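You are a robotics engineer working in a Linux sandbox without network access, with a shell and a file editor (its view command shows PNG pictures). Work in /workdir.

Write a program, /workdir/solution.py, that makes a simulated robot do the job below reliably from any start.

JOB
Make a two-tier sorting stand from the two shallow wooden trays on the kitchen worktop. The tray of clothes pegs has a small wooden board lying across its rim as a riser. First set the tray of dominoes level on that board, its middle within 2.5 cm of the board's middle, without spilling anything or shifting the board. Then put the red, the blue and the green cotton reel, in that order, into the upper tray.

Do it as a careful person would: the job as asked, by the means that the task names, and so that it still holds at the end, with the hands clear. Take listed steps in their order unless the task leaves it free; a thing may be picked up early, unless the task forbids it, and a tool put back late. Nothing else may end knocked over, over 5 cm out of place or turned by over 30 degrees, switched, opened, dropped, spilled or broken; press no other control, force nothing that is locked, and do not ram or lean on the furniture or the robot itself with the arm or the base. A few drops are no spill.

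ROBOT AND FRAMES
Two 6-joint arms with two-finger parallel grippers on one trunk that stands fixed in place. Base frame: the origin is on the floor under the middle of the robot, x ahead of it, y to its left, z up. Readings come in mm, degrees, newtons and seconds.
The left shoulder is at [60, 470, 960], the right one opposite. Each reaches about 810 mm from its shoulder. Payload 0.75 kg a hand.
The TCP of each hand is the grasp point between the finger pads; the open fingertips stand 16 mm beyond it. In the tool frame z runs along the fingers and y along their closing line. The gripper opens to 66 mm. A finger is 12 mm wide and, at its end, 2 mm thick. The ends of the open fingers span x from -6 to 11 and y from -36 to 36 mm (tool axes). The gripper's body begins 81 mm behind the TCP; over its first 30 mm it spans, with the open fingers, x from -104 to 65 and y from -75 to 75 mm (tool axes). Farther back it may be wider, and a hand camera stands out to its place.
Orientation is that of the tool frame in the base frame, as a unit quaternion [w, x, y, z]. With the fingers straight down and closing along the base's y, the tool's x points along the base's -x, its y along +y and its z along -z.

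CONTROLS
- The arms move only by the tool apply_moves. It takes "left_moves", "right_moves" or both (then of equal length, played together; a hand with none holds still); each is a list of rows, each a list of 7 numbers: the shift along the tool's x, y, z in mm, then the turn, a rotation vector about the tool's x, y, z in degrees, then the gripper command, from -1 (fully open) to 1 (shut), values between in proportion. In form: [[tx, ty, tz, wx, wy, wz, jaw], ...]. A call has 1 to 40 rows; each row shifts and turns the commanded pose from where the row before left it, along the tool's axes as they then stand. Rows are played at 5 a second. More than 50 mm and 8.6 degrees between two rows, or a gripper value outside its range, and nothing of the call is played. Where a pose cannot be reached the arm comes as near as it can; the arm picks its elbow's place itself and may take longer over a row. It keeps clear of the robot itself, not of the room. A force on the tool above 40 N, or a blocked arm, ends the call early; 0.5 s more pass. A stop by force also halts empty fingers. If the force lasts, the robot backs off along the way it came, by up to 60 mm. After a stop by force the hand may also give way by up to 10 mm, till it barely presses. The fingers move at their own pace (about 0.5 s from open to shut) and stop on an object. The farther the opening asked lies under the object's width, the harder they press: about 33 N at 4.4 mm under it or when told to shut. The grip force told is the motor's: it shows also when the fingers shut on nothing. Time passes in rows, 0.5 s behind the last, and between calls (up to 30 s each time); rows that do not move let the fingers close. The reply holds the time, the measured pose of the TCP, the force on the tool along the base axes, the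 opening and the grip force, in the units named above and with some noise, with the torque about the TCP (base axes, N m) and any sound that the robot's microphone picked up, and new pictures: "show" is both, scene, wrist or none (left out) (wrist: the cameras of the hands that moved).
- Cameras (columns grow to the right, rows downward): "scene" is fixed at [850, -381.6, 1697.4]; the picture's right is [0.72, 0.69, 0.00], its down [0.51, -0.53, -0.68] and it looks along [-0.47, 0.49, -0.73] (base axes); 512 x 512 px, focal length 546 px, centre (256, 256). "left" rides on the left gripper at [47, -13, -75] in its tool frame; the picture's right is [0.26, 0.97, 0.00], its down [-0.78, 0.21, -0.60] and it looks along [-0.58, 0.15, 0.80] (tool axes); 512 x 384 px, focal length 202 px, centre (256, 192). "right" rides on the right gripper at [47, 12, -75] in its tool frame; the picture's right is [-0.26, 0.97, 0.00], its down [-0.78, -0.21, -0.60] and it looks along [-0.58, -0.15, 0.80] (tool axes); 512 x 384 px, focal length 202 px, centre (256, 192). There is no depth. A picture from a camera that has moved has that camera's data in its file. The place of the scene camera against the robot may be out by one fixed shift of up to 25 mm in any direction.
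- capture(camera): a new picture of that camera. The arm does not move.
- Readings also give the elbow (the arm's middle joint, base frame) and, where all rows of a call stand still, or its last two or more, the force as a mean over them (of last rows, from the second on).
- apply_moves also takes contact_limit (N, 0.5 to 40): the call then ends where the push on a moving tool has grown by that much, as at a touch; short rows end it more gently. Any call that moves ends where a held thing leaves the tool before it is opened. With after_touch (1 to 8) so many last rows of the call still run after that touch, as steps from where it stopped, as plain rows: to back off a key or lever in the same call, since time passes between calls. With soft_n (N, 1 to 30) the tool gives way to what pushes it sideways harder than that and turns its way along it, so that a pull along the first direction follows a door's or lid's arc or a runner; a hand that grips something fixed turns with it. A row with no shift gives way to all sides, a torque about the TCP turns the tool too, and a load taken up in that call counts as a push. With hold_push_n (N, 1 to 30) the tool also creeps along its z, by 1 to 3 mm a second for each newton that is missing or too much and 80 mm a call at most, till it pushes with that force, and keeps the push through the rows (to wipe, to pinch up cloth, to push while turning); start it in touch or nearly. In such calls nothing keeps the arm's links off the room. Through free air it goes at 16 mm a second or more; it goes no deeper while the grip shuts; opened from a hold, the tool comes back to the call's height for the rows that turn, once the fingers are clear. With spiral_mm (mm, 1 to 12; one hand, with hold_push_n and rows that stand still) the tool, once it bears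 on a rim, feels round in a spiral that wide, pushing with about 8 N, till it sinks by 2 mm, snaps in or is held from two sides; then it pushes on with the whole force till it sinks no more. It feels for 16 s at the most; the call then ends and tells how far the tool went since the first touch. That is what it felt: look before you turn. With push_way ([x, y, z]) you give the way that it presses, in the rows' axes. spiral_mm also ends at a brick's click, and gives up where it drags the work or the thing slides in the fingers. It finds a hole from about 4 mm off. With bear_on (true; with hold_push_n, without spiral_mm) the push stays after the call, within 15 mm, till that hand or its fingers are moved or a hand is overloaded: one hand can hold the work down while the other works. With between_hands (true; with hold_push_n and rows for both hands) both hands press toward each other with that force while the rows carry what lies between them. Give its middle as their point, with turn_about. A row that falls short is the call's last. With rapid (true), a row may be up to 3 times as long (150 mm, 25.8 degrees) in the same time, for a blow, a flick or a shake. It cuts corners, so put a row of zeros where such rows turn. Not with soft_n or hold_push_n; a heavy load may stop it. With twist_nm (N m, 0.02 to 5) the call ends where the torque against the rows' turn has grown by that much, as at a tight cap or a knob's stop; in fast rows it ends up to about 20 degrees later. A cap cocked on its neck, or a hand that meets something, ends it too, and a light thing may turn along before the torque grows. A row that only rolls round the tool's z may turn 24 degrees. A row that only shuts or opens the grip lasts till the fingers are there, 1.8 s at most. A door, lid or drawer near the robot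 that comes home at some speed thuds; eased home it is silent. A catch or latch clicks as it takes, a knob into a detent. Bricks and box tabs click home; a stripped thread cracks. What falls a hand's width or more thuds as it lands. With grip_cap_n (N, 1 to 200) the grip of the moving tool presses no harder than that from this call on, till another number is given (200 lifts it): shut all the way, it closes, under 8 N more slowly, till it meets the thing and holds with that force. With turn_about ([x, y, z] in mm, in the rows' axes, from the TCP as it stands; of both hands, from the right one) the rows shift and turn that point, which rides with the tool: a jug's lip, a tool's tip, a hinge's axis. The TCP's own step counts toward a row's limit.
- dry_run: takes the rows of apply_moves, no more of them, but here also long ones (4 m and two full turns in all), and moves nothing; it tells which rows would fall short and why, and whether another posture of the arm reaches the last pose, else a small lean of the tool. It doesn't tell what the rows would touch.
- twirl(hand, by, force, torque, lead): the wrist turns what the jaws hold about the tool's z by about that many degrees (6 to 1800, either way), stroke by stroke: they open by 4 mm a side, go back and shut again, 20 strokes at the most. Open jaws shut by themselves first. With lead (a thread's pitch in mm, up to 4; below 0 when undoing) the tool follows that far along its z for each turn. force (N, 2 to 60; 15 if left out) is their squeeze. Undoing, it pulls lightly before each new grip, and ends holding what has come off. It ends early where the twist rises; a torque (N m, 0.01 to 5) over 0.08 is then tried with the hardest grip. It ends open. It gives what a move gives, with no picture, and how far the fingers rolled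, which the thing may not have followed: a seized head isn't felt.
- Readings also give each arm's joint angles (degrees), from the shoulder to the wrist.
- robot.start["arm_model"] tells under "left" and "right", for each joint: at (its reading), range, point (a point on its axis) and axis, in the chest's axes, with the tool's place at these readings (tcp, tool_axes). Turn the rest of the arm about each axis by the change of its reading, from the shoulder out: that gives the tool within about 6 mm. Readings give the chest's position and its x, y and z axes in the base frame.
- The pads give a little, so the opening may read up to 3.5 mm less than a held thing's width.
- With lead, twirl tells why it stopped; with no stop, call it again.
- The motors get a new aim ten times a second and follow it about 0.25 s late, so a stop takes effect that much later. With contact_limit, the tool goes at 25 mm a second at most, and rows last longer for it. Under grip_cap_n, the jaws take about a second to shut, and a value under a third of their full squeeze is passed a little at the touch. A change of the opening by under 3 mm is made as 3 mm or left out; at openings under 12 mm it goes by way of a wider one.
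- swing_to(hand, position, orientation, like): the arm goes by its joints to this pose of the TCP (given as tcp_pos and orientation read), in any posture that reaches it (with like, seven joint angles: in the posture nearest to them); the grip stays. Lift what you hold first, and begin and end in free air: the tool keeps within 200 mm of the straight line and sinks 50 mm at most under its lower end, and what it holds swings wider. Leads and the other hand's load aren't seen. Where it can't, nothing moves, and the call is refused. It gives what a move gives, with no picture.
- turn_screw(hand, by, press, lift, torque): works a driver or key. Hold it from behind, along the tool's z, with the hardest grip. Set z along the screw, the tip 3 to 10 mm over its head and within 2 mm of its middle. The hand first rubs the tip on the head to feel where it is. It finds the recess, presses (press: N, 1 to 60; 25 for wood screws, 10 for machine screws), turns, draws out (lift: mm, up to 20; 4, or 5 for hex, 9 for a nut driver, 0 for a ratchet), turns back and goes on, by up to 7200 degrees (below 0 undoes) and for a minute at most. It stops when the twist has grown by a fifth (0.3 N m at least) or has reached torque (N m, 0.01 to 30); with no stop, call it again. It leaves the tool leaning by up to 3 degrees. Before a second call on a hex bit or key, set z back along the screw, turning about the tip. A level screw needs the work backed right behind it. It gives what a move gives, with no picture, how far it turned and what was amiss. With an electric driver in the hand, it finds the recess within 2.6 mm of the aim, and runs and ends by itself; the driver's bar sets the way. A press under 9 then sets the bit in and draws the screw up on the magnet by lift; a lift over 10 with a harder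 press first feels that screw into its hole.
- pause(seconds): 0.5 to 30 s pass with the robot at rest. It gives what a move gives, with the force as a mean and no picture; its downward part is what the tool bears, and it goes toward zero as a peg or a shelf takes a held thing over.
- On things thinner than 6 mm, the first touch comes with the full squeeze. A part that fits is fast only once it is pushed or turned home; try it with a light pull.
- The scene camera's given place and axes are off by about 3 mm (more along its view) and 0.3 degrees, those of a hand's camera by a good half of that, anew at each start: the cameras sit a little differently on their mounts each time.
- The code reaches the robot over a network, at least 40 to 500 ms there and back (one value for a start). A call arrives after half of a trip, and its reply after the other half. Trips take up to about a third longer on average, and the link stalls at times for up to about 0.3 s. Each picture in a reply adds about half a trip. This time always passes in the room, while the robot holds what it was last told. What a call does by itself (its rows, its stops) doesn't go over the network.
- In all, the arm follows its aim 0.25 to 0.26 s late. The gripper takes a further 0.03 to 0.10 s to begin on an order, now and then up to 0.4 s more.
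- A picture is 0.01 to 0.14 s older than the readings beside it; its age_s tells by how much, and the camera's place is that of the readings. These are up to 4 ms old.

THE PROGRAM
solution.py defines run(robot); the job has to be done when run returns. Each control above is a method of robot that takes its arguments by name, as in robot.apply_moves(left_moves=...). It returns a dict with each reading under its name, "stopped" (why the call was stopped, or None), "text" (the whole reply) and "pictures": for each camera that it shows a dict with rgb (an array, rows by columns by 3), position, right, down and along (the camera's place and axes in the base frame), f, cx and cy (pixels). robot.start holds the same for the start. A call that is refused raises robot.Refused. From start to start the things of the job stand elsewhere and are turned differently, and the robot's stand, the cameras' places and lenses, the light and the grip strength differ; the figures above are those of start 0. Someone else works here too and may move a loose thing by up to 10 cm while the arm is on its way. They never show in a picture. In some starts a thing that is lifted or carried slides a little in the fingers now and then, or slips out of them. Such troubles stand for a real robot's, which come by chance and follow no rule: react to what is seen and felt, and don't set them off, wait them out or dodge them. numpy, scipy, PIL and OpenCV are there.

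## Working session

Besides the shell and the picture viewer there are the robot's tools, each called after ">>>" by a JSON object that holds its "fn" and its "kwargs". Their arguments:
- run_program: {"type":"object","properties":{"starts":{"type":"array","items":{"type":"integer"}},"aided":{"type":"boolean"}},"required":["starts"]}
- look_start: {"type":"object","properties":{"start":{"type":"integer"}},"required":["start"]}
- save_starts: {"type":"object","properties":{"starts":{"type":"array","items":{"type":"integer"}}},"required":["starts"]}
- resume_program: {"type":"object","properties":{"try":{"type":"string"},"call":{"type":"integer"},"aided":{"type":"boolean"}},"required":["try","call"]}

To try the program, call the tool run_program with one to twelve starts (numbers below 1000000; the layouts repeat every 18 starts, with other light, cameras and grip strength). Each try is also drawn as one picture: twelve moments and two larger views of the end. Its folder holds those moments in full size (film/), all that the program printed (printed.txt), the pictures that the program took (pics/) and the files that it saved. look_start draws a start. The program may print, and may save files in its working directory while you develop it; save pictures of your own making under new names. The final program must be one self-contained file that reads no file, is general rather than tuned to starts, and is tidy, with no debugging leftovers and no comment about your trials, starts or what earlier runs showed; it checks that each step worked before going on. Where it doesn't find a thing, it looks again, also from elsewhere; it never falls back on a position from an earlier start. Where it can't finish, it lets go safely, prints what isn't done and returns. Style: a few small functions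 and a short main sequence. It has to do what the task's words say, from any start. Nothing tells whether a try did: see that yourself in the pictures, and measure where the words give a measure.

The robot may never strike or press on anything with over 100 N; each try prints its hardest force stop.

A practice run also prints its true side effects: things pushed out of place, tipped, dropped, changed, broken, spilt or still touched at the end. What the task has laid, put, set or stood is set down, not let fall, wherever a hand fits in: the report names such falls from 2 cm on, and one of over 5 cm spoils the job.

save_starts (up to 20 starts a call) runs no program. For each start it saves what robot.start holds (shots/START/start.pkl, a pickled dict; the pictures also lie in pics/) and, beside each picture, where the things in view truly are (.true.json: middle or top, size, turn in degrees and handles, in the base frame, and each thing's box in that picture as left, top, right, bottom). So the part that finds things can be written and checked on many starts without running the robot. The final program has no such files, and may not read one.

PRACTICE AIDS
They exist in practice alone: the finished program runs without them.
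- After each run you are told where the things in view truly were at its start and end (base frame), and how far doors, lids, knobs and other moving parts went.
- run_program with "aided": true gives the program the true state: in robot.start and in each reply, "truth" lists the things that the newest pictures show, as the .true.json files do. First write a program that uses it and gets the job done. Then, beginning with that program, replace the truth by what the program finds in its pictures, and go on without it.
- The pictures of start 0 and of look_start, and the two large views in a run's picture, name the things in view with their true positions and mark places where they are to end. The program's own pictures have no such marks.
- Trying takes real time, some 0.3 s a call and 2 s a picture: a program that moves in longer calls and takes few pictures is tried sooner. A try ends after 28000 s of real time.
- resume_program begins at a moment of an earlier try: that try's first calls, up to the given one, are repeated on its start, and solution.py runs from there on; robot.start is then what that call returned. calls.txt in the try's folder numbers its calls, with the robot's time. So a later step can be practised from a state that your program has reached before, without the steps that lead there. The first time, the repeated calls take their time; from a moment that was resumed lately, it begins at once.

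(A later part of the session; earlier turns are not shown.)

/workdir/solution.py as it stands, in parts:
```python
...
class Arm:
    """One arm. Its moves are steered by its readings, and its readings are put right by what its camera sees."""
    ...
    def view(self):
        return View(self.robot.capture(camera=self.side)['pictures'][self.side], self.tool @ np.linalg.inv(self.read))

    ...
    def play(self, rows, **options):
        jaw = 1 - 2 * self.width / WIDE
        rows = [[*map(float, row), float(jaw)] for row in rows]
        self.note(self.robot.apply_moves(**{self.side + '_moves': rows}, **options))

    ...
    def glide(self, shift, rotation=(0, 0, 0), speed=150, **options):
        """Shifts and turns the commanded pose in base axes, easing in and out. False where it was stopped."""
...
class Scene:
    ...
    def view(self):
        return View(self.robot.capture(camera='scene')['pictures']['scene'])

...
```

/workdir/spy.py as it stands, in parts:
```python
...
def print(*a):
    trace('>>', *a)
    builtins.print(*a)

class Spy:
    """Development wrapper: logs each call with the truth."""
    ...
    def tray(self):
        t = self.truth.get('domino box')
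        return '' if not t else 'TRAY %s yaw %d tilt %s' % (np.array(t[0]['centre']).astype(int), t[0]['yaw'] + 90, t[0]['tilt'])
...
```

```bash
cd /workdir; sed -n 17,25p runs/014_start113/calls.txt; cat > mk_exp.py <<'EOT'
import sys,glob
src=''.join(open(f).read() for f in sorted(glob.glob('src/[a-y]_*.py')))+open('spy.py').read()
open('solution.py','w').write(src+'\n'+open(sys.argv[1]).read())
EOT
cat > exp1.py <<'EOT'
def run(robot):
    robot = Spy(robot)
    arm = Arm(robot, 'left'); arm.width = 0
    arm.view()
    import builtins
    for k in range(3):
        arm.glide([2, 0, 34], speed=60)
        builtins.print(k, arm.read[:3, 3], arm.opening, arm.squeeze, robot.tray(), arm.stopped)
    for k in range(3):
        arm.play(np.zeros((5, 6)))
        builtins.print(k, arm.read[:3, 3], arm.opening, arm.squeeze, robot.tray(), arm.stopped)
EOT
python3 mk_exp.py exp1.py
```

```text
17 34.8 s capture
18 35.4 s capture
19 38.1 s apply_moves
20 39.8 s apply_moves
21 40.2 s capture
22 41.7 s capture
23 45.0 s apply_moves
24 46.7 s apply_moves
25 48.9 s apply_moves
```

>>> {"fn": "resume_program", "kwargs": {"try": "014_start113", "call": 20, "aided": true}}

```text
start 113: the program ran to its end; ended at 52 s after 7 calls; force stops 0; side effects: domino1 tipped; domino7 tipped; domino11 tipped; picture: runs/016_start113/film.png
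truly, at the start (base frame, mm): domino box middle [336.0, 312.0, 935.0], turned -90.0 degrees; bare bread board middle [370.0, -80.0, 973.0], turned -90.0 degrees; cotton reel middle [388.0, -351.0, 924.0], turned -166.0 degrees; cotton reel middle [462.0, -220.0, 924.0], turned -25.0 degrees; cotton reel middle [400.0, -268.0, 924.0], turned -72.0 degrees; clothes peg middle [290.0, -125.0, 916.0], turned -86.0 degrees; clothes peg middle [264.0, -123.0, 916.0], turned -86.0 degrees; 1-6 domino middle [315.0, 368.0, 914.0], turned -90.0 degrees; 0-6 domino middle [281.0, 368.0, 914.0], turned -90.0 degrees; 3-3 domino middle [351.0, 367.0, 914.0], turned -90.0 degrees; 0-0 domino middle [245.0, 367.0, 914.0], turned -90.0 degrees; peg box middle [370.0, -80.0, 935.0], turned -90.0 degrees; 4-6 domino middle [387.0, 368.0, 914.0], turned -90.0 degrees; clothes peg middle [430.0, -121.0, 916.0], turned -94.0 degrees; clothes peg middle [292.0, -38.0, 916.0], turned -85.0 degrees; clothes peg middle [264.0, -38.0, 916.0], turned -95.0 degrees
truly, at the end (base frame, mm): domino box middle [344.0, 324.0, 935.0], turned -86.0 degrees; bare bread board middle [370.0, -80.0, 973.0], turned -90.0 degrees; cotton reel middle [388.0, -351.0, 924.0], turned -166.0 degrees; cotton reel middle [462.0, -220.0, 924.0], turned -25.0 degrees; cotton reel middle [400.0, -268.0, 924.0], turned -72.0 degrees; 1-6 domino middle [330.0, 371.0, 918.0], turned -87.0 degrees; 3-3 domino middle [353.0, 372.0, 914.0], turned -87.0 degrees; 0-6 domino middle [285.0, 371.0, 914.0], turned -88.0 degrees; 4-6 domino middle [393.0, 379.0, 914.0], turned -87.0 degrees; 0-0 domino middle [246.0, 367.0, 922.0], turned -72.0 degrees; 2-3 domino middle [325.0, 315.0, 914.0], turned -86.0 degrees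; 5-6 domino middle [396.0, 324.0, 914.0], turned -86.0 degrees; 1-2 domino middle [290.0, 311.0, 914.0], turned -86.0 degrees; 3-5 domino middle [367.0, 292.0, 919.0], turned 90.0 degrees; 0-2 domino middle [257.0, 299.0, 914.0], turned -88.0 degrees; 2-5 domino middle [326.0, 259.0, 914.0], turned -87.0 degrees
0 [327.  405.5 985.7] 7.8 25.1 TRAY [339 309 989] yaw 1 tilt 3 None
1 [ 330.4  407.  1026.7] 0.0 19.3 TRAY [344 324 935] yaw 4 tilt 0 stopped in row 3 (left hand): the held thing left the tool; the commanded pose is now the measured one
2 [ 331.4  407.  1054.8] 0.0 19.4 TRAY [344 324 935] yaw 4 tilt 0 None
0 [ 331.5  406.9 1055.9] 0.0 19.6 TRAY [344 324 935] yaw 4 tilt 0 None
1 [ 331.5  407.  1056.5] 0.0 19.3 TRAY [344 324 935] yaw 4 tilt 0 None
2 [ 331.6  407.  1057. ] 0.0 19.4 TRAY [344 324 935] yaw 4 tilt 0 None
```

```bash
cd /workdir; cat > exp1.py <<'EOT'
def run(robot):
    robot = Spy(robot)
    arm = Arm(robot, 'left'); arm.width = 0
    arm.view()
    import builtins
    for k in range(14):
        arm.glide([0.5, 0, 8], speed=20)
        builtins.print(k, '%.1fs' % robot.log[-1][3]['time_s'], arm.read[:3, 3], arm.opening, arm.squeeze, robot.tray(), (arm.stopped or '')[:20])
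        if arm.stopped: break
EOT
python3 mk_exp.py exp1.py
```

```text
(no output)
```

>>> {"fn": "resume_program", "kwargs": {"try": "014_start113", "call": 20, "aided": true}}

```text
start 113: the program ran to its end; ended at 50 s after 7 calls; force stops 0; side effects: domino10 tipped; picture: runs/017_start113/film.png
truly, at the start (base frame, mm): domino box middle [336.0, 312.0, 935.0], turned -90.0 degrees; bare bread board middle [370.0, -80.0, 973.0], turned -90.0 degrees; cotton reel middle [388.0, -351.0, 924.0], turned -166.0 degrees; cotton reel middle [462.0, -220.0, 924.0], turned -25.0 degrees; cotton reel middle [400.0, -268.0, 924.0], turned -72.0 degrees; clothes peg middle [290.0, -125.0, 916.0], turned -86.0 degrees; clothes peg middle [264.0, -123.0, 916.0], turned -86.0 degrees; 1-6 domino middle [315.0, 368.0, 914.0], turned -90.0 degrees; 0-6 domino middle [281.0, 368.0, 914.0], turned -90.0 degrees; 3-3 domino middle [351.0, 367.0, 914.0], turned -90.0 degrees; 0-0 domino middle [245.0, 367.0, 914.0], turned -90.0 degrees; peg box middle [370.0, -80.0, 935.0], turned -90.0 degrees; 4-6 domino middle [387.0, 368.0, 914.0], turned -90.0 degrees; clothes peg middle [430.0, -121.0, 916.0], turned -94.0 degrees; clothes peg middle [292.0, -38.0, 916.0], turned -85.0 degrees; clothes peg middle [264.0, -38.0, 916.0], turned -95.0 degrees
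truly, at the end (base frame, mm): domino box middle [344.0, 318.0, 935.0], turned -86.0 degrees; bare bread board middle [370.0, -80.0, 973.0], turned -90.0 degrees; cotton reel middle [388.0, -351.0, 924.0], turned -166.0 degrees; cotton reel middle [462.0, -220.0, 924.0], turned -25.0 degrees; cotton reel middle [400.0, -268.0, 924.0], turned -72.0 degrees; 3-3 domino middle [358.0, 369.0, 922.0], turned -62.0 degrees; 1-6 domino middle [319.0, 374.0, 914.0], turned -72.0 degrees; 4-6 domino middle [376.0, 378.0, 914.0], turned -63.0 degrees; 0-6 domino middle [284.0, 369.0, 914.0], turned -98.0 degrees; 0-0 domino middle [249.0, 363.0, 914.0], turned -85.0 degrees; 3-5 domino middle [360.0, 319.0, 914.0], turned -87.0 degrees; 2-3 domino middle [324.0, 312.0, 914.0], turned -84.0 degrees; 1-2 domino middle [288.0, 311.0, 914.0], turned -87.0 degrees; 5-6 domino middle [398.0, 322.0, 914.0], turned -85.0 degrees; 0-2 domino middle [252.0, 313.0, 914.0], turned -88.0 degrees; 2-5 domino middle [324.0, 248.0, 914.0], turned -86.0 degrees
0 42.0s [325.5 405.5 960.5] 7.8 25.1 TRAY [338 309 964] yaw 1 tilt 3 
1 43.6s [325.3 405.5 968.8] 7.8 24.8 TRAY [338 309 972] yaw 1 tilt 3 
2 45.1s [326.  405.6 976.8] 7.8 25.2 TRAY [338 309 980] yaw 1 tilt 3 
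3 46.6s [326.6 405.9 984.8] 7.8 25.0 TRAY [339 310 988] yaw 2 tilt 3 
4 48.1s [327.  406.6 993.9] 7.8 25.1 TRAY [340 310 997] yaw 2 tilt 3 
5 49.8s [ 329.   405.9 1003.9] 0.0 19.3 TRAY [344 318 935] yaw 4 tilt 0 stopped in row 2 (le
```

```bash
cd /workdir; python3 - <<'EOT'
import pickle,numpy as np
for d in ['010_start40','014_start113','016_start113','017_start113']:
    log=pickle.load(open('runs/%s/log.pkl'%d,'rb')); last={}
    for n,name,kw,r in log:
        for t in r.get('truth') or []:
            if 'domino' in t['name']: last[t['name']]=(n,t)
    z0=last['domino box'][1]['centre']
    print(d,len(last)-1,[(k[:3],n,(np.array(t['centre'])-z0+[0,0,30]).astype(int).tolist(),t['tilt']) for k,(n,t) in last.items() if t['tilt']>3])
print(t)
EOT
ls runs/017_start113/film runs/016_start113/film | tr '\n' ' '
```

```text
010_start40 14 [('1-6', 128, [-23, 57, 9], 180), ('0-2', 128, [-91, -13, 13], 9), ('1-2', 128, [-50, -13, 17], 90)]
014_start113 14 [('0-6', 111, [-62, 20, 9], 180), ('0-0', 111, [-98, 25, 9], 180), ('3-3', 111, [20, 70, 9], 180)]
016_start113 11 [('1-6', 7, [-14, 47, 13], 158), ('0-0', 7, [-98, 43, 17], 90), ('3-5', 7, [23, -32, 14], 167)]
017_start113 11 [('3-3', 7, [14, 51, 17], 90)]
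{'name': '2-5 domino', 'centre': [324.0, 248.0, 914.0], 'size': [48.0, 24.0, 8.0], 'yaw': -86.0, 'tilt': 0, 'foot_top_z': [910.0, 918.0]}
runs/016_start113/film: 00_0s.png 01_17s.png 02_17s.png 03_22s.png 04_29s.png 05_34s.png 06_34s.png 07_40s.png 08_46s.png 09_52s.png 10_52s.png 11_52s.png  runs/017_start113/film: 00_38s.png 01_38s.png 02_44s.png 03_44s.png 04_44s.png 05_44s.png 06_50s.png 07_50s.png 08_50s.png 09_50s.png 10_50s.png 11_50s.png 
```

```bash
cd /workdir; ls; wc -l src/*; cat build.sh; cat spy.py; cat src/a_geometry.py src/b_vision.py
```

```text
build.sh
c_reels_old.py
ch.py
dbg
dev.py
exp1.py
exp_base.py
mk_exp.py
mont.py
offs.pkl
pics
rep.py
runs
shots
solution.py
spy.py
src
src_old1
src_old2
start0
summ.py
t1.py
t10.py
t11.py
t12.py
t13.py
t14.py
t15.py
t16.py
t2.py
t20.py
t21.py
t22.py
t23.py
t24.py
t25.py
t26.py
t3.py
t4.py
t5.py
t6.py
t7.py
t8.py
t9.py
top.py
tr.py
z_main_keep.py
  121 src/a_geometry.py
  154 src/b_vision.py
   68 src/c_reels.py
  152 src/d_arm.py
  281 src/e_tray.py
  245 src/f_place.py
   26 src/z_main.py
 1047 total
#!/bin/bash
# dev build
cd /workdir
cat src/[a-y]_*.py spy.py src/z_main.py > solution.py
cat >> solution.py <<'EOT'


_run = run
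def run(robot):
    import traceback
    try:
        _run(Spy(robot))
    except Exception:
        trace(traceback.format_exc()); print("CRASH")
EOT
python3 -c "import ast;ast.parse(open('solution.py').read())"

import pickle, builtins
np.set_printoptions(precision=1, suppress=True, linewidth=220)
TRACE = open('trace.txt', 'w')

def trace(*a):
    builtins.print(*a, file=TRACE, flush=True)

def print(*a):
    trace('>>', *a)
    builtins.print(*a)

class Spy:
    """Development wrapper: logs each call with the truth."""
    def __init__(self, robot):
        self._r, self.start, self.Refused, self.n, self.truth, self.log = robot, robot.start, robot.Refused, 0, {}, []
        self._truth(robot.start)
    def _truth(self, r):
        tr = r.get('truth') or []
        for name in {t['name'] for t in tr}:
            self.truth[name] = [t for t in tr if t['name'] == name]
    def tray(self):
        t = self.truth.get('domino box')
        return '' if not t else 'TRAY %s yaw %d tilt %s' % (np.array(t[0]['centre']).astype(int), t[0]['yaw'] + 90, t[0]['tilt'])
    def reels(self):
        return ' '.join('%s%s' % (np.array(t['centre']).astype(int), 't%d' % t['tilt'] if t['tilt'] else '') for t in self.truth.get('cotton reel', []))
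    def __getattr__(self, name):
        def call(**kw):
            r = getattr(self._r, name)(**kw)
            self.n += 1
            self._truth(r)
            self.log.append((self.n, name, {k: v for k, v in kw.items() if not k.endswith('moves')}, {k: v for k, v in r.items() if k not in ('pictures', 'text')}))
            side = kw.get('hand') or ('left' if 'left_moves' in kw else 'right' if 'right_moves' in kw else None)
            if side and side + '_tcp_pos' in r:
                w, x, y, z = r[side + '_orientation']
                R = Rotation.from_quat([x, y, z, w]).as_matrix()
                extra = self.tray() if side == 'left' else self.reels()
                trace(' #%d %.0fs %s' % (self.n, r['time_s'], side[0]), np.round(r[side + '_tcp_pos']).astype(int), 'z', np.round(R[:, 2] * 57.3).astype(int), 'F', np.round(r[side + '_ft_force']).astype(int),
                      'op', r[side + '_opening'], round(r[side + '_finger_force']), ('STOP ' + r['stopped'][:70]) if r['stopped'] else '', extra)
                known = ('time_s', 'left', 'right', 'chest')
                for line in r['text'].split('\n'):
                    if not line.startswith(known + ('stop',)): trace('      TEXT', line)
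            else:
                trace(' #%d %s' % (self.n, name), kw.get('camera', ''), self.tray() if name == 'pause' else '')
            pickle.dump(self.log, open('log.pkl', 'wb'))
            return r
        return call
import itertools

import cv2
import numpy as np
from scipy.optimize import minimize
from scipy.spatial.transform import Rotation

# Lengths are in mm and angles in degrees. A pose is a 4 x 4 matrix; the origin of a thing is the middle of its foot.
WORKTOP = 905.0
TRAY = np.array([240.0, 200.0, 60.0])
PEG_TRAY = np.array([260.0, 200.0, 60.0])
BOARD = np.array([140.0, 220.0, 16.0])
BEVEL = np.array([2.0, 2.0, 1.0])
WALL, FLOOR, DOMINO = 7.0, 5.0, 8.0
REEL_RADIUS, REEL_HEIGHT = 15.0, 38.0
UP = np.array([0.0, 0.0, 1.0])


# ---------------------------------------------------------------- geometry

def turn(x=0.0, y=0.0, z=0.0):
    return Rotation.from_rotvec([x, y, z], degrees=True).as_matrix()


def turn_of(axes):
    return Rotation.from_matrix(axes).as_rotvec(degrees=True)


def pose(place=(0, 0, 0), axes=np.eye(3)):
    result = np.eye(4)
    result[:3, :3], result[:3, 3] = axes, place
    return result


def moved(frame, shift=(0, 0, 0), rotation=(0, 0, 0)):
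    """The pose shifted along the base axes and turned about its own origin."""
    return pose(frame[:3, 3] + shift, turn(*rotation) @ frame[:3, :3])


def carry(frame, points):
    return np.asarray(points) @ frame[:3, :3].T + frame[:3, 3]


def distance(one, other):
    """The level distance between two poses."""
    return np.linalg.norm(one[:2, 3] - other[:2, 3])


def yaw_of(frame):
    return np.degrees(np.arctan2(frame[1, 0], frame[0, 0]))


def tilt_of(frame):
    return np.degrees(np.arccos(np.clip(frame[2, 2], -1, 1)))


def levelled(frame):
    return pose(frame[:3, 3], turn(z=yaw_of(frame)))


def unit(vectors):
    return vectors / (np.linalg.norm(vectors, axis=-1, keepdims=True) + 1e-9)


def grid(*axes):
    return np.array(list(itertools.product(*axes)), float)


def slab(size, foot=0.0):
    return [np.array([[-size[0] / 2, -size[1] / 2, foot], [size[0] / 2, size[1] / 2, foot + size[2]]])]


def tray_boxes(size):
    x, y, z = size[0] / 2, size[1] / 2, size[2]
    walls = [[[-x, -y, 0], [WALL - x, y, z]], [[x - WALL, -y, 0], [x, y, z]],
             [[-x, -y, 0], [x, WALL - y, z]], [[-x, y - WALL, 0], [x, y, z]]]
    return [np.array(wall) for wall in walls] + slab([size[0], size[1], FLOOR])


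def edge_points(box, rings=(0, 1), posts=True, spacing=6.0):
    """Points along the edges of a box, each with the direction of its edge."""
    points = []
    for axis in range(3 if posts else 2):
        ticks = [[box[0][i], box[1][i]] for i in range(3)]
        ticks[2] = [box[k][2] for k in rings]
        ticks[axis] = np.arange(box[0][axis] + 8, box[1][axis] - 7, spacing)
        points += [[*point, *np.eye(3)[axis]] for point in grid(*ticks)]
    return np.array(points)


def tray_shape(size):
    inner = slab(size - [2 * WALL, 2 * WALL, 0])[0]
    return tray_boxes(size), np.vstack([edge_points(slab(size)[0]), edge_points(inner, rings=(1,), posts=False)])


def base_shape():
    """The peg tray with the board on it. The board's edges are rounded off."""
    boxes, edges = tray_shape(PEG_TRAY)
    board = slab(BOARD - BEVEL, PEG_TRAY[2])
    return boxes + board, np.vstack([edges, edge_points(board[0], rings=(1,), posts=False)])


# A shape is a list of solid boxes and an array of edge points.
TRAY_SHAPE = tray_shape(TRAY)
BASE_SHAPE = base_shape()
RISER_TOP = PEG_TRAY[2] + BOARD[2]


def first_hits(bodies, eye, rays):
    """How far each ray runs before it meets one of the (shape, pose) bodies, and whether it lands on a top face."""
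    depth, on_top = np.full(len(rays), np.inf), np.zeros(len(rays), bool)
    for (boxes, _), frame in bodies:
        start, way = (eye - frame[:3, 3]) @ frame[:3, :3], rays @ frame[:3, :3] + 1e-12
        for box in boxes:
            low, high = (box[0] - start) / way, (box[1] - start) / way
            enter = np.minimum(low, high)
            near = enter.max(1)
            hit = (near > 0) & (near < np.maximum(low, high).min(1)) & (near < depth)
            depth[hit], on_top[hit] = near[hit], (enter.argmax(1) == 2)[hit] & (box[1][2] - box[0][2] > FLOOR + 1)
    return depth, on_top


# ---------------------------------------------------------------- pictures

WOOD_HUE = 50.0
# How far a pose may be out, as x, y, z and the turns about them: in the scene camera and in that of a hand.
FIRM, LOOSE = (30, 30, 10, 0.3, 0.3, 10), (40, 40, 40, 12, 12, 12)


class View:
    """A picture with its camera."""

    def __init__(self, picture, correction=np.eye(4)):
        self.eye = carry(correction, picture['position'])
        self.axes = correction[:3, :3] @ np.array([picture['right'], picture['down'], picture['along']]).T
        self.focal = picture['f']
        self.centre = np.array([picture['cx'], picture['cy']]) - 0.5
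        self.rgb = np.asarray(picture['rgb'], np.float32)
        self.logs = np.log(cv2.GaussianBlur(self.rgb, (0, 0), 0.7) + 12)
        self.yellow = self.rgb @ np.float32([1, 1, -2])
        self.wood = self.hue_map(WOOD_HUE, 0.6)

    def hue_map(self, hue, spread):
        """How surely each pixel has that hue, an angle in the plane of log(red / green) and log(green / blue)."""
        chroma = self.logs[..., :2] - self.logs[..., 1:]
        pale = (self.logs.mean(2) > 4.5) & (np.linalg.norm(chroma, axis=2) < 0.22)
        if pale.sum() > 1000:
            chroma = chroma - np.median(chroma[pale], 0) * 0.7
        local = chroma @ turn(z=hue)[:2, :2].astype(np.float32)
        return np.clip((local[..., 0] - abs(local[..., 1]) / spread - 0.03) / 0.08, 0, 1) * (self.rgb.max(2) > 30)

    def project(self, points):
        local = (points - self.eye) @ self.axes
        return self.centre + self.focal * local[..., :2] / np.maximum(local[..., 2:], 1.0)

    def rays(self, pixels):
        flat = (pixels - self.centre) / self.focal
        return unit(np.concatenate([flat, np.ones_like(flat[..., :1])], -1) @ self.axes.T)

    def inside(self, pixels, margin=3):
        return np.all((pixels > margin) & (pixels < np.array(self.rgb.shape[1::-1]) - 1 - margin), -1)

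    def scale(self, point):
        """Pixels per mm at that point."""
        return self.focal / np.linalg.norm(point - self.eye)


def sample(image, pixels):
    flat = np.ascontiguousarray(pixels, np.float32).reshape(-1, pixels.shape[-2], 2)
    parts = [cv2.remap(image, flat[i:i + 30000], None, cv2.INTER_LINEAR, borderMode=cv2.BORDER_REPLICATE)
             for i in range(0, len(flat), 30000)]
    return np.concatenate(parts).reshape(pixels.shape[:-1] + image.shape[2:])


def visible_edges(view, shape, frame, others):
    """The edge points that the camera sees, and for each the way in the picture in which the wood gets paler."""
    points = carry(frame, shape[1][:, :3])
    pixels = view.project(points)
    along = unit(view.project(points + shape[1][:, 3:] @ frame[:3, :3].T) - pixels)
    across = along[:, ::-1] * [1, -1]
    far = np.linalg.norm(points - view.eye, axis=1)
    step = across * (view.focal / far)[:, None] * 0.6
    rank, nearest = [], np.inf
    for side in (1, -1):
        depth, on_top = first_hits([(shape, frame), *others], view.eye, view.rays(pixels + side * step))
        rank.append(np.isfinite(depth) + on_top * 1.0)
        nearest = np.minimum(nearest, depth)
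    sign = np.sign(rank[0] - rank[1])
    keep = (sign != 0) & (abs(nearest - far) < 5) & view.inside(pixels)
    return shape[1][keep, :3], (across * sign[:, None])[keep]


def edge_offsets(view, pixels, normals, reach):
    """For each point the offset along its normal of the best edge within reach, and that edge's strength."""
    steps = np.arange(-reach - 1.5, reach + 1.6, 0.5)
    line = pixels[:, None] + steps[:, None] * normals[:, None]
    beside = (normals[:, ::-1] * [1, -1])[:, None]
    colours = np.mean([sample(view.rgb, line + k * beside) for k in (-1, 0, 1)], 0)
    change = colours[:, 4:] - colours[:, :-4]
    rise = change @ [1, 1, -2]
    strength = np.where(rise > 0, np.sqrt(abs(rise) * np.linalg.norm(change, axis=2)), 0)
    steps = steps[2:-2]
    peak = (strength[:, 1:-1] >= strength[:, :-2]) & (strength[:, 1:-1] > strength[:, 2:])
    merit = np.sqrt(strength[:, 1:-1]) * peak * np.exp(-0.5 * (steps[1:-1] / reach) ** 2)
    best, rows = merit.argmax(1) + 1, np.arange(len(pixels))
    before, at, after = (strength[rows, best + k] for k in (-1, 0, 1))
    fraction = np.clip(0.5 * (before - after) / (before - 2 * at + after - 1e-6), -0.5, 0.5)
    return steps[best] + 0.5 * fraction, at * (merit.max(1) > 0)


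def refine(view, shape, guess, others, slack):
    """Draws the guess onto the picture's edges. Gives the pose, and the share and number of edge points that fit."""
    frame, total = guess, np.zeros(6)
    for reach in (8, 6, 4, 3, 2, 2):
        points, normals = visible_edges(view, shape, frame, others)
        if len(points) < 20:
            return guess, 0.0, 0
        reach = max(2, round(reach * view.scale(frame[:3, 3])))
        pixels = view.project(carry(frame, points))
        offsets, strength = edge_offsets(view, pixels, normals, reach)
        slopes = np.array([((view.project(carry(moved(frame, d[:3], d[3:]), points)) - pixels) * normals).sum(1) / 0.1
                           for d in np.eye(6) * 0.1]).T
        step, prior = np.zeros(6), np.diag(16 / np.square(slack))
        for _ in range(5):
            weight = np.minimum(strength / 25, 1) / (1 + ((offsets - slopes @ step) / (0.25 * reach)) ** 2)
            step = np.linalg.solve(slopes.T * weight @ slopes + prior, slopes.T @ (weight * offsets) - prior @ total)
        frame, total = moved(frame, step[:3], step[3:]), total + step
    fitting = (abs(offsets - slopes @ step) < 1) & (strength > 5)
    unhidden = sample(view.rgb, pixels + 1.5 * normals).max(1) > 65
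    return frame, (fitting & unhidden).sum() / max(unhidden.sum(), 1), int((fitting & unhidden).sum())


def candidates(view, shape, guess, others, span, yaws):
    """Scored shifts and turns of the guess at which the shape's edges are edges of wood in the picture, best first."""
    blur = 2 * view.scale(guess[:3, 3])
    yellow, wood = (cv2.GaussianBlur(image, (0, 0), blur) for image in (view.yellow, view.wood))
    ticks = np.arange(-(span // 6), span // 6 + 1) * 6.0
    shifts, found = grid(ticks, ticks, [0]), []
    for yaw in yaws:
        frame = moved(guess, rotation=(0, 0, yaw))
        points, normals = (part[::3] for part in visible_edges(view, shape, frame, others))
        if len(points) < 10:
            continue
        pixels = view.project(carry(frame, points) + shifts[:, None])
        inner, outer = pixels + 1.6 * blur * normals, pixels - 1.6 * blur * normals
        rise = np.clip((sample(yellow, inner) - sample(yellow, outer)) / 15, -0.5, 1)
        evidence = ((rise + 0.5) * sample(wood, inner) - 0.5) * view.inside(pixels)
        score = evidence.sum(1).reshape(len(ticks), -1) / (len(points) + 10)
        peaks = np.flatnonzero(score >= cv2.dilate(score, np.ones((3, 3))))
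        found += [(score.flat[i], moved(frame, shifts[i])) for i in peaks[np.argsort(-score.flat[peaks])[:4]]]
    return sorted(found, key=lambda item: -item[0])


def best_fit(fits):
    return max(fits, key=lambda fit: fit[1] ** 2 * fit[2], default=(None, 0.0, 0))


def locate(view, shape, guess, others=(), span=20, yaws=(0,), slack=FIRM):
    """The best fit of the shape near the guess."""
    starts = candidates(view, shape, guess, others, span, yaws)[:4]
    return best_fit([refine(view, shape, start, others, slack) for _, start in starts])


def search(view, shape, others=(), slack=FIRM):
    """The best fit of the shape anywhere on the worktop within the arms' reach."""
    found = []
    for x, y in grid([350, 550], range(-200, 601, 200)):
        found += candidates(view, shape, pose([x, y, WORKTOP]), (), 102, range(-84, 91, 6))
    starts = []
    for _, start in sorted(found, key=lambda item: -item[0]):
        if (len(starts) < 8 and all(distance(start, other) > 180 for _, other in others)
                and all(distance(start, other) > 25 or abs(yaw_of(start) - yaw_of(other)) > 15 for other in starts)):
            starts.append(start)
    return best_fit([locate(view, shape, start, others, 24, (-6, -3, 0, 3, 6), slack) for start in starts])
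```

```bash
cd /workdir; cat src/c_reels.py src/d_arm.py
```

```text
# ---------------------------------------------------------------- reels in pictures

HUES = {'red': 3.0, 'blue': -108.0, 'green': 124.0}
SURE, LIKELY = 0.45, 0.2
# A reel's origin is its middle, and its z is its axis. It stands, or lies in one of twelve directions.
REEL_RESTS = [pose(REEL_HEIGHT / 2 * UP)] + [pose(14 * UP, turn(z=yaw) @ turn(y=90)) for yaw in range(0, 180, 15)]


def circle(count):
    angles = np.arange(count) * 2 * np.pi / count
    return np.stack([np.cos(angles), np.sin(angles)], 1)


def reel_maps(view, colour):
    return view.hue_map(HUES[colour], 0.8), view.wood, view.logs.mean(2)


def reel_scores(view, maps, middles, axis):
    """How well a reel with that axis matches at each place: darker thread of its colour between wooden flanges."""
    def look(image, *parts):
        points = middles[:, None] + sum(way[:, None] * np.atleast_2d(amount)[..., None] for way, amount in parts)
        return sample(image, view.project(points))

    thread_map, wood_map, light = maps
    sight = unit(view.eye - middles)
    axis = np.sign(sight @ axis)[:, None] * axis
    side = unit(np.cross(axis, sight))
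    front, upward = np.cross(side, axis), np.cross(sight, side)
    round_, along = grid([-0.7, 0, 0.7], [-11, -4, 3]).T
    body = (front, 13 * np.cos(round_)), (side, 13 * np.sin(round_)), (axis, along)
    disc = (side, 9 * circle(6)[:, 0]), (front, 9 * circle(6)[:, 1]), (axis, 17)
    far_flange = (front, 14.5 * np.cos(round_[::3])), (side, 14.5 * np.sin(round_[::3])), (axis, -17)
    beside = (side, np.tile([-18, 18], 3)), (axis, np.repeat([-11, -4, 3], 2))
    squash = 15 * (axis * sight).sum(1, keepdims=True) + 2 * (front * sight).sum(1, keepdims=True)
    inner, outer = (look(view.yellow, (side, wide * circle(12)[:, 0]), (upward, high * circle(12)[:, 1]), (axis, 17))
                    for wide, high in ((12, np.maximum(squash - 3, 0)), (19, squash + 4)))
    bright = look(light, *disc).mean(1, keepdims=True)
    thread, spill = ((look(thread_map, *part) * np.clip((bright - look(light, *part)) / 0.25, 0, 1)).mean(1)
                     for part in (body, beside))
    outline = np.clip((inner - outer) / 40, 0, 1).mean(1)
    return (thread * (1 - 0.8 * spill) * look(wood_map, *disc).mean(1) * outline
            * (0.6 + 0.4 * look(wood_map, *far_flange).mean(1)))


def spot_reel(view, colour, around, span):
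    """The likeliest pose of the reel within span of a point on the surface that bears it, and how well it matches."""
    maps, ticks = reel_maps(view, colour), np.arange(-span, span + 1, 3.0)
    feet = around + grid(ticks, ticks, [0])
    facing = view.project(feet + 13 * UP + 10 * unit((view.eye - feet) * [1, 1, 0]))
    feet = feet[view.inside(facing) & (sample(cv2.dilate(maps[0], np.ones((5, 5))), facing[:, None])[:, 0] > 0.3)]
    best = (None, 0.0)
    for rest in REEL_RESTS if len(feet) else ():
        scores = reel_scores(view, maps, feet + rest[:3, 3], rest[:3, 2])
        near = np.linalg.norm(feet - feet[scores.argmax()], axis=1) < 8
        if scores.max() > best[1]:
            best = moved(rest, np.average(feet[near], 0, scores[near] ** 6)), scores.max()
    return best


def reel_slide(view, colour, reel):
    """How far below that pose the reel hangs in the fingers."""
    shifts = grid([-3, 0, 3], [-3, 0, 3], range(-26, 7, 2))
    scores = reel_scores(view, reel_maps(view, colour), reel[:3, 3] + shifts, reel[:3, 2])
    trace('slide', colour, '%.2f' % scores.max(), np.average(shifts, 0, scores ** 6 + 1e-12))
    return -np.average(shifts[:, 2], 0, scores ** 6) if scores.max() > LIKELY else 0.0


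# ---------------------------------------------------------------- arms

DOWN = np.diag([-1.0, 1.0, -1.0])
WIDE = 66.0
SHOULDERS = {'left': np.array([60.0, 470.0, 960.0]), 'right': np.array([60.0, -470.0, 960.0])}
WRIST_BACK, WRIST_REACH = 200.0, 595.0
TRAVEL_HEIGHT = WORKTOP + RISER_TOP + TRAY[2] + 75


def leaning(heading, lean):
    """Tool axes with the fingers down, but leaning toward that heading, and closing across it."""
    return turn(z=heading) @ turn(y=-lean) @ DOWN


def drawn_back(frame, length):
    return frame @ pose([0, 0, -length])


class Arm:
    """One arm. Its moves are steered by its readings, and its readings are put right by what its camera sees."""

    def __init__(self, robot, side):
        self.robot, self.side, self.outward = robot, side, np.sign(SHOULDERS[side][1])
        self.offset, self.skew = np.zeros(3), np.eye(3)
        self.width = WIDE
        self.note(robot.start)
        self.aim = self.read

    def note(self, reply):
        w, x, y, z = reply[self.side + '_orientation']
        self.read = pose(reply[self.side + '_tcp_pos'], Rotation.from_quat([x, y, z, w]).as_matrix())
        self.opening = reply[self.side + '_opening']
        self.squeeze = reply[self.side + '_finger_force']
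        self.joints = reply[self.side + '_joint angles']
        self.stopped = reply['stopped']

    @property
    def tool(self):
        return moved(self.read, self.offset) @ pose(axes=self.skew)

    def is_truly_at(self, tool):
        self.offset, self.skew = tool[:3, 3] - self.read[:3, 3], self.read[:3, :3].T @ tool[:3, :3]

    def from_shoulder(self, point):
        return point - self.offset - SHOULDERS[self.side]

    def heading_to(self, point):
        way = self.from_shoulder(point)
        return np.degrees(np.arctan2(way[1], way[0]))

    def stretch(self, goal):
        return np.linalg.norm(self.from_shoulder(carry(goal, [0, 0, -WRIST_BACK]))) - WRIST_REACH

    def within_reach(self, goal):
        """The pose drawn toward the shoulder, at its height, till the arm can get there."""
        while self.stretch(goal) > 0:
            goal = moved(goal, -5 * unit(self.from_shoulder(carry(goal, [0, 0, -WRIST_BACK])) * [1, 1, 0]))
        return goal

    def raised(self, frame):
        return self.within_reach(moved(frame, max(0, TRAVEL_HEIGHT + self.offset[2] - frame[2, 3]) * UP))

    def view(self):
        return View(self.robot.capture(camera=self.side)['pictures'][self.side], self.tool @ np.linalg.inv(self.read))

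    def align(self, shape, frame, others):
        """Finds the true pose of the hand from how its camera sees a thing of known pose."""
        view, tcp = self.view(), self.tool[:3, 3]
        fits = []
        for tilt in ([0, 0], [3, 0], [-3, 0], [0, 3], [0, -3]):
            guess = pose(tcp, turn(*tilt)) @ moved(frame, -tcp)
            fits.append(locate(view, shape, guess, others, 35, (-6, -3, 0, 3, 6), LOOSE))
            if fits[-1][1] > 0.9 and fits[-1][2] > 100:
                break
        seen, share, count = best_fit(fits)
        if share < 0.7 or count < 70:
            return False
        self.is_truly_at(frame @ np.linalg.inv(seen) @ self.tool)
        trace('align', self.side, '%.2f' % share, count, len(fits), 'offset', self.offset, 'skew', turn_of(self.skew))
        return True

    def play(self, rows, **options):
        jaw = 1 - 2 * self.width / WIDE
        rows = [[*map(float, row), float(jaw)] for row in rows]
        self.note(self.robot.apply_moves(**{self.side + '_moves': rows}, **options))

    def fingers(self, width):
        self.width = width
        self.play(np.zeros((3, 6)))

    def glide(self, shift, rotation=(0, 0, 0), speed=150, **options):
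        """Shifts and turns the commanded pose in base axes, easing in and out. False where it was stopped."""
        count = int(np.clip(np.ceil(5 * max(np.linalg.norm(shift), 6 * np.linalg.norm(rotation)) / speed), 2, 39))
        shares = np.linspace(0, 1, count + 1)
        path = [moved(self.aim, np.multiply(shift, s), np.multiply(rotation, s)) for s in shares ** 2 * (3 - 2 * shares)]
        steps = [np.linalg.inv(a) @ b for a, b in zip(path, path[1:])]
        self.play([[*step[:3, 3], *turn_of(step[:3, :3])] for step in steps], **options)
        self.aim = pose(self.read[:3, 3], path[-1][:3, :3]) if self.stopped else path[-1]
        return not self.stopped

    def miss(self, goal):
        return goal[:3, 3] - self.tool[:3, 3], turn_of(goal[:3, :3] @ self.tool[:3, :3].T)

    def is_at(self, goal, within):
        shift, rotation = self.miss(goal)
        return np.linalg.norm(shift) < within and np.linalg.norm(rotation) < 5

    def go(self, goal, within=8.0, **options):
        """Goes to the pose and makes up for what the soft joints leave of the way. False where it was stopped."""
        for _ in range(3):
            if not self.glide(*self.miss(goal), **options):
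                return False
            if self.is_at(goal, within):
                break
        return True

    def land(self, goal, speed):
        """Comes down in stages, as the joints' friction makes the hand overshoot, and never rises again."""
        for share in (0.4, 0.7, 1, 1, 1):
            shift, rotation = self.miss(goal)
            if shift[2] > (-8 if self.stopped else -2):
                break
            self.glide(shift * [1, 1, share if shift[2] < -10 else 1], rotation, speed)

    def travel(self, goal, within=8.0):
        """Goes up, across above the stand, and down to the pose."""
        stages = (self.raised(self.tool), 20), (self.raised(goal), 15), (goal, within)
        return all(self.is_at(stage, near) or self.go(stage, near) for stage, near in stages)

    def let_go(self, width):
        self.fingers(width)
        self.go(self.within_reach(moved(drawn_back(self.tool, 65), 25 * UP)), 20, speed=80)

    def lookout(self, point, heading, leans=(10, 20, 30, 40)):
        """A pose from which the hand's camera has a whole tray at that point in view above the fingers."""
        poses = [pose(point, leaning(heading, lean)) @ pose([85, 40 * self.outward, -215]) for lean in leans]
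        return self.within_reach(next((frame for frame in poses if self.stretch(frame) < 0), poses[-1]))

    def park(self):
        """Takes the hand up and out of the scene camera's way."""
        goal = pose(SHOULDERS[self.side] + [200, 95 * self.outward, 210], DOWN)
        if np.linalg.norm(goal[:3, 3] - self.read[:3, 3]) < 30:
            return
        if self.tool[2, 3] < TRAVEL_HEIGHT - 15:
            self.go(self.raised(self.tool), 15)
        try:
            self.note(self.robot.swing_to(hand=self.side, position=goal[:3, 3].tolist(), orientation=[0, 0, 1, 0],
                                          like=self.joints))
            self.aim = self.read if self.stopped else goal
        except self.robot.Refused:
            self.go(moved(goal, self.offset), 20)
```

```bash
cd /workdir; cat src/e_tray.py
```

```text
# ---------------------------------------------------------------- the scene

def trusted(fit, least=0.6):
    frame, share, count = fit
    trace('   fit %.2f %d' % (share, count))
    return frame if share > least and count > 60 else None


def refind(view, shape, last, others):
    """The best fit at the last known pose or, unless that is beyond doubt, anywhere around it."""
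    slack = (40, 40, 1.5, 0.3, 0.3, 20)
    fit = refine(view, shape, last, others, slack)
    if fit[1] > 0.85 and fit[2] > 120:
        return fit
    return best_fit([fit, locate(view, shape, last, others, 120, range(-40, 41, 5), slack)])


class Scene:
    """The arms, and where the things were last seen. All poses are as the scene camera places them."""

    def __init__(self, robot):
        self.robot = robot
        self.left, self.right = Arm(robot, 'left'), Arm(robot, 'right')
        self.base = self.tray = None
        self.reels = {}

    def view(self):
        return View(self.robot.capture(camera='scene')['pictures']['scene'])

    def park(self):
        self.left.park()
        self.right.park()

    def find(self, shape, others, parked):
        """Finds a tray in the picture with the arms parked. Failing that, the hands' cameras tell where to look."""
        frame = trusted(search(parked, shape, others))
        for arm, y in ((self.left, 300), (self.right, -30), (self.left, 100)):
            if frame is not None:
                break
            point = np.array([400, y, WORKTOP + 120])
            arm.travel(arm.lookout(point, arm.heading_to(point)), 20)
            hint = search(arm.view(), shape, others, LOOSE)[0]
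            if hint is not None:
                guess = pose([*hint[:2, 3], WORKTOP], turn(z=yaw_of(hint)))
                frame = trusted(best_fit(locate(view, shape, guess, others, 60, range(-12, 13, 4))
                                         for view in (parked, self.view())))
            arm.park()
        return frame

    def survey(self):
        """Looks for both trays afresh."""
        self.park()
        view = self.view()
        base = self.find(BASE_SHAPE, [], view)
        tray = None if base is None else self.find(TRAY_SHAPE, [(BASE_SHAPE, base)], view)
        if tray is not None:
            self.base, self.tray = base, tray
        return tray is not None

    def follow(self):
        """Looks where the standing trays are now. False if the domino tray isn't seen near its last place."""
        view = self.view()
        tray = trusted(refind(view, TRAY_SHAPE, self.tray, [(BASE_SHAPE, self.base)]))
        self.tray = self.tray if tray is None else tray
        self.follow_base(view)
        return tray is not None

    def follow_base(self, view):
        base = trusted(refind(view, BASE_SHAPE, self.base, [(TRAY_SHAPE, self.tray)]))
        self.base = self.base if base is None else base
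        trace('follow base', None if base is None else base[:3, 3], 'tray', self.tray[:3, 3], turn_of(self.tray[:3, :3]))

    def seat(self):
        """Where the domino tray is to stand: in the middle of the board and square to it."""
        quarters = round((yaw_of(self.tray) - yaw_of(self.base)) / 90)
        return pose(self.base[:3, 3] + RISER_TOP * UP, turn(z=yaw_of(self.base) + 90 * quarters))

    def is_up(self):
        return self.tray[2, 3] > self.base[2, 3] + RISER_TOP / 2

    def is_stacked(self, within):
        return self.is_up() and distance(self.tray, self.seat()) < within and tilt_of(self.tray) < 3


# ---------------------------------------------------------------- the domino tray

LEFT_WALL, NEAR_WALL = 90, 180
GRIP_DEPTH, SAFE_DEPTH = 29.0, 17.0
WALL_OPENING, WALL_FIT = 48.0, 13.0
DROOP = 200.0  # degrees that the pinched tray hangs down, times the squeeze in N


def wall_grip(tray, facing, depth=GRIP_DEPTH):
    """The pinch on the middle of the wall that faces that way."""
    quarters = round((facing - yaw_of(tray)) / 90)
    out = TRAY[quarters % 2] / 2 - WALL / 2
    along, heading = (8, -90) if facing == LEFT_WALL else (0, 90)
    return levelled(tray) @ pose(axes=turn(z=90 * quarters)) @ pose([out, along, TRAY[2] - depth], leaning(heading, 25))


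def holds_wall(arm):
    return arm.width == 0 and 2 < arm.opening < 14


def take_tray(scene, facing):
    """Pinches a wall of the standing domino tray with the left hand. Backs off if the tray is moved meanwhile."""
    def stays():
        return scene.follow() and distance(astride, wall_grip(scene.tray, facing)) < 8

    arm, astride = scene.left, wall_grip(scene.tray, facing, 13)
    arm.width = WALL_OPENING
    if not (arm.travel(arm.lookout(scene.tray[:3, 3] + 30 * UP, 0), 15) and stays()
            and arm.align(TRAY_SHAPE, scene.tray, [(BASE_SHAPE, scene.base)])
            and arm.travel(drawn_back(astride, 60), 4) and stays()):
        return False
    if (arm.go(astride, 3, speed=50, contact_limit=20) or arm.is_at(astride, 8)) and stays():
        arm.fingers(WALL_FIT)
        arm.land(moved(astride, (13 - GRIP_DEPTH) * UP), 25)
        arm.fingers(0)
        if holds_wall(arm):
            scene.follow()
            return True
    arm.let_go(30)
    return False


def slide_tray(scene, shift):
    arm = scene.left
    hold = np.linalg.inv(arm.tool) @ scene.tray
    arm.go(moved(arm.tool, shift), 6, speed=50)
    scene.tray = moved(scene.tray, (arm.tool @ hold - scene.tray)[:3, 3] * [1, 1, 0])


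def slide_clear(scene):
    """Slides the pinched tray sideways, if need be, so that it can be lifted past the board."""
    corners = carry(np.linalg.inv(scene.base) @ scene.tray, grid(*slab(TRAY)[0].T))
    side = np.sign(corners[:, 1].mean())
    lack = 25 - ((side * corners[:, 1]).min() - BOARD[1] / 2)
    if lack > 4:
        slide_tray(scene, side * lack * scene.base[:3, 1])


def draw_forward(scene):
    """Slides the tray by its near wall till it is abreast of the peg tray, away from the tall things at the back."""
    if take_tray(scene, NEAR_WALL):
        slide_clear(scene)
        slide_tray(scene, [scene.base[0, 3] - scene.tray[0, 3], 0, 0])
        scene.left.let_go(WALL_OPENING)


def domino_shades(view):
    """The pattern of light and dark in a picture from the hand, and where the black fingers don't hide it."""
    clear = cv2.erode(cv2.dilate(view.rgb.max(2), np.ones((13, 13))), np.ones((25, 25))) > 60
    return cv2.GaussianBlur(view.logs[..., 2], (0, 0), 3), clear.astype(np.float32)


class Pinch:
    """The domino tray in the left hand. How it hangs there shows in where the hand's camera sees the dominoes."""

    def __init__(self, scene):
        self.scene, self.arm, self.camera = scene, scene.left, scene.left.view()
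        self.home, self.first_tool = scene.tray, self.arm.tool
        self.pivot = pose(carry(self.first_tool, [0, 0, 5]), self.home[:3, :3])
        self.points = carry(self.home, grid(range(-108, 109, 3), range(-87, 88, 3), [FLOOR + DOMINO]))
        sights = self.points - self.camera.eye
        depth, _ = first_hits([(TRAY_SHAPE, self.home)], self.camera.eye, unit(sights))
        self.points = self.points[depth > np.linalg.norm(sights, axis=1)]
        self.slip = np.zeros(6)
        self.shades, self.clear = self.seen(domino_shades(self.camera), self.slip)
        self.slip[3:] = unit(np.cross(UP, carry(np.linalg.inv(self.pivot), self.home[:3, 3])))
        self.slip *= DROOP / max(self.arm.squeeze, 15)

    def slipped(self, slip):
        return self.pivot @ pose(slip[:3], turn(*slip[3:])) @ np.linalg.inv(self.pivot)

    def seen(self, maps, slip):
        pixels = self.camera.project(carry(self.slipped(slip), self.points))
        return sample(maps[0], pixels), sample(maps[1], pixels) * self.camera.inside(pixels)

    @property
    def hold(self):
        return np.linalg.inv(self.first_tool) @ self.slipped(self.slip) @ self.home

    @property
    def depth(self):
        return TRAY[2] - np.linalg.inv(self.hold)[2, 3]

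    def watch(self):
        """Measures how far the tray has slid and sagged in the fingers."""
        def misfit(slip):
            shades, clear = self.seen(maps, slip)
            spread = np.cov(shades, self.shades, aweights=clear * self.clear + 1e-6)
            overlap = clear @ self.clear / (self.clear.sum() + 1)
            return (slip @ self.across) ** 2 / 200 - min(2 * overlap, 1) * spread[0, 1] / np.sqrt(spread[0, 0] * spread[1, 1])

        maps = domino_shades(self.arm.view())
        self.across = np.append(self.first_tool[:3, 1] @ self.home[:3, :3], [0, 0, 0])
        starts = [self.slip * [1, 1, 1, k, k, k] - slide * np.eye(6)[2] for slide in (0, 8, 16, 24) for k in (0.2, 1.2)]
        best = min((minimize(misfit, start, method='Nelder-Mead',
                             options={'initial_simplex': start + 3 * np.eye(7, 6), 'xatol': 0.2, 'fatol': 0.002})
                    for start in starts), key=lambda result: result.fun)
        if best.fun < -0.6:
            self.slip = best.x
        trace('watch %.2f' % -best.fun, best.x, 'depth %.0f' % self.depth)

    def bring(self, goal, within=6, speed=60):
        """Moves the tray to that pose and sees where it has got to. False if it was stopped or lost."""
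        arm, scene = self.arm, self.scene
        arrived = False
        for _ in range(12):
            shift, rotation = arm.miss(goal @ np.linalg.inv(self.hold))
            share = 1 / np.ceil(np.linalg.norm(shift / [100, 100, 20]))
            moved_freely = arm.glide(share * shift, share * rotation, speed)
            if not holds_wall(arm):
                return False
            self.watch()
            arrived = arm.is_at(goal @ np.linalg.inv(self.hold), within)
            if arrived or not moved_freely:
                break
        view = scene.view()
        seen = trusted(locate(view, TRAY_SHAPE, arm.tool @ self.hold, [(BASE_SHAPE, scene.base)], 18, (-4, 0, 4),
                              (20, 20, 6, 6, 6, 10)), 0.5)
        if seen is not None:
            arm.is_truly_at(seen @ np.linalg.inv(self.hold))
        scene.tray = arm.tool @ self.hold
        scene.follow_base(view)
        return arrived

    def set_down(self, resting):
        """Lowers the tray to that pose, turning the hand back as the tray stops hanging in it."""
        arm, scene = self.arm, self.scene
        goal = resting @ np.linalg.inv(self.hold)
        arm.land(moved(goal, 10 * UP), 30)
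        arm.land(moved(goal, -2 * UP, unit(np.cross(UP, goal[:3, 1])) * np.degrees(np.arcsin(goal[2, 1])) / 2), 20)
        scene.tray = resting


def carry_to_seat(scene, pinch):
    """Lifts the tray, keeps it level and brings it just above the middle of the board. False if it has to go back."""
    home = levelled(pinch.home)
    for rise, speed in ((20, 30), (scene.seat()[2, 3] + 42 - home[2, 3], 60)):
        if not pinch.bring(moved(home, rise * UP), speed=speed) or pinch.depth < SAFE_DEPTH:
            return False
    for _ in range(4):
        pinch.bring(moved(scene.seat(), 42 * UP), 8)
        if not holds_wall(pinch.arm) or distance(scene.tray, scene.seat()) < 10 and tilt_of(scene.tray) < 4:
            break
    return holds_wall(pinch.arm) and distance(scene.tray, scene.seat()) < 20


def lift_onto_board(scene):
    arm = scene.left
    if not take_tray(scene, LEFT_WALL):
        return
    if not scene.is_up():
        slide_clear(scene)
    pinch = Pinch(scene)
    if carry_to_seat(scene, pinch):
        pinch.set_down(scene.seat())
    elif holds_wall(arm):
        if distance(scene.tray, pinch.home) > 15:
            pinch.bring(pose([*pinch.home[:2, 3], scene.tray[2, 3]], pinch.home[:3, :3]))
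        pinch.set_down(pinch.home)
    arm.let_go(30)
    arm.park()


def stack_trays(scene, within):
    for _ in range(8):
        if not (scene.tray is not None and scene.follow() or scene.survey()):
            continue
        trace('placed', distance(scene.tray, scene.seat()))
        if scene.is_stacked(within):
            return True
        if not scene.is_up() and scene.tray[0, 3] > scene.base[0, 3] + 60:
            draw_forward(scene)
        else:
            lift_onto_board(scene)
    return False
```

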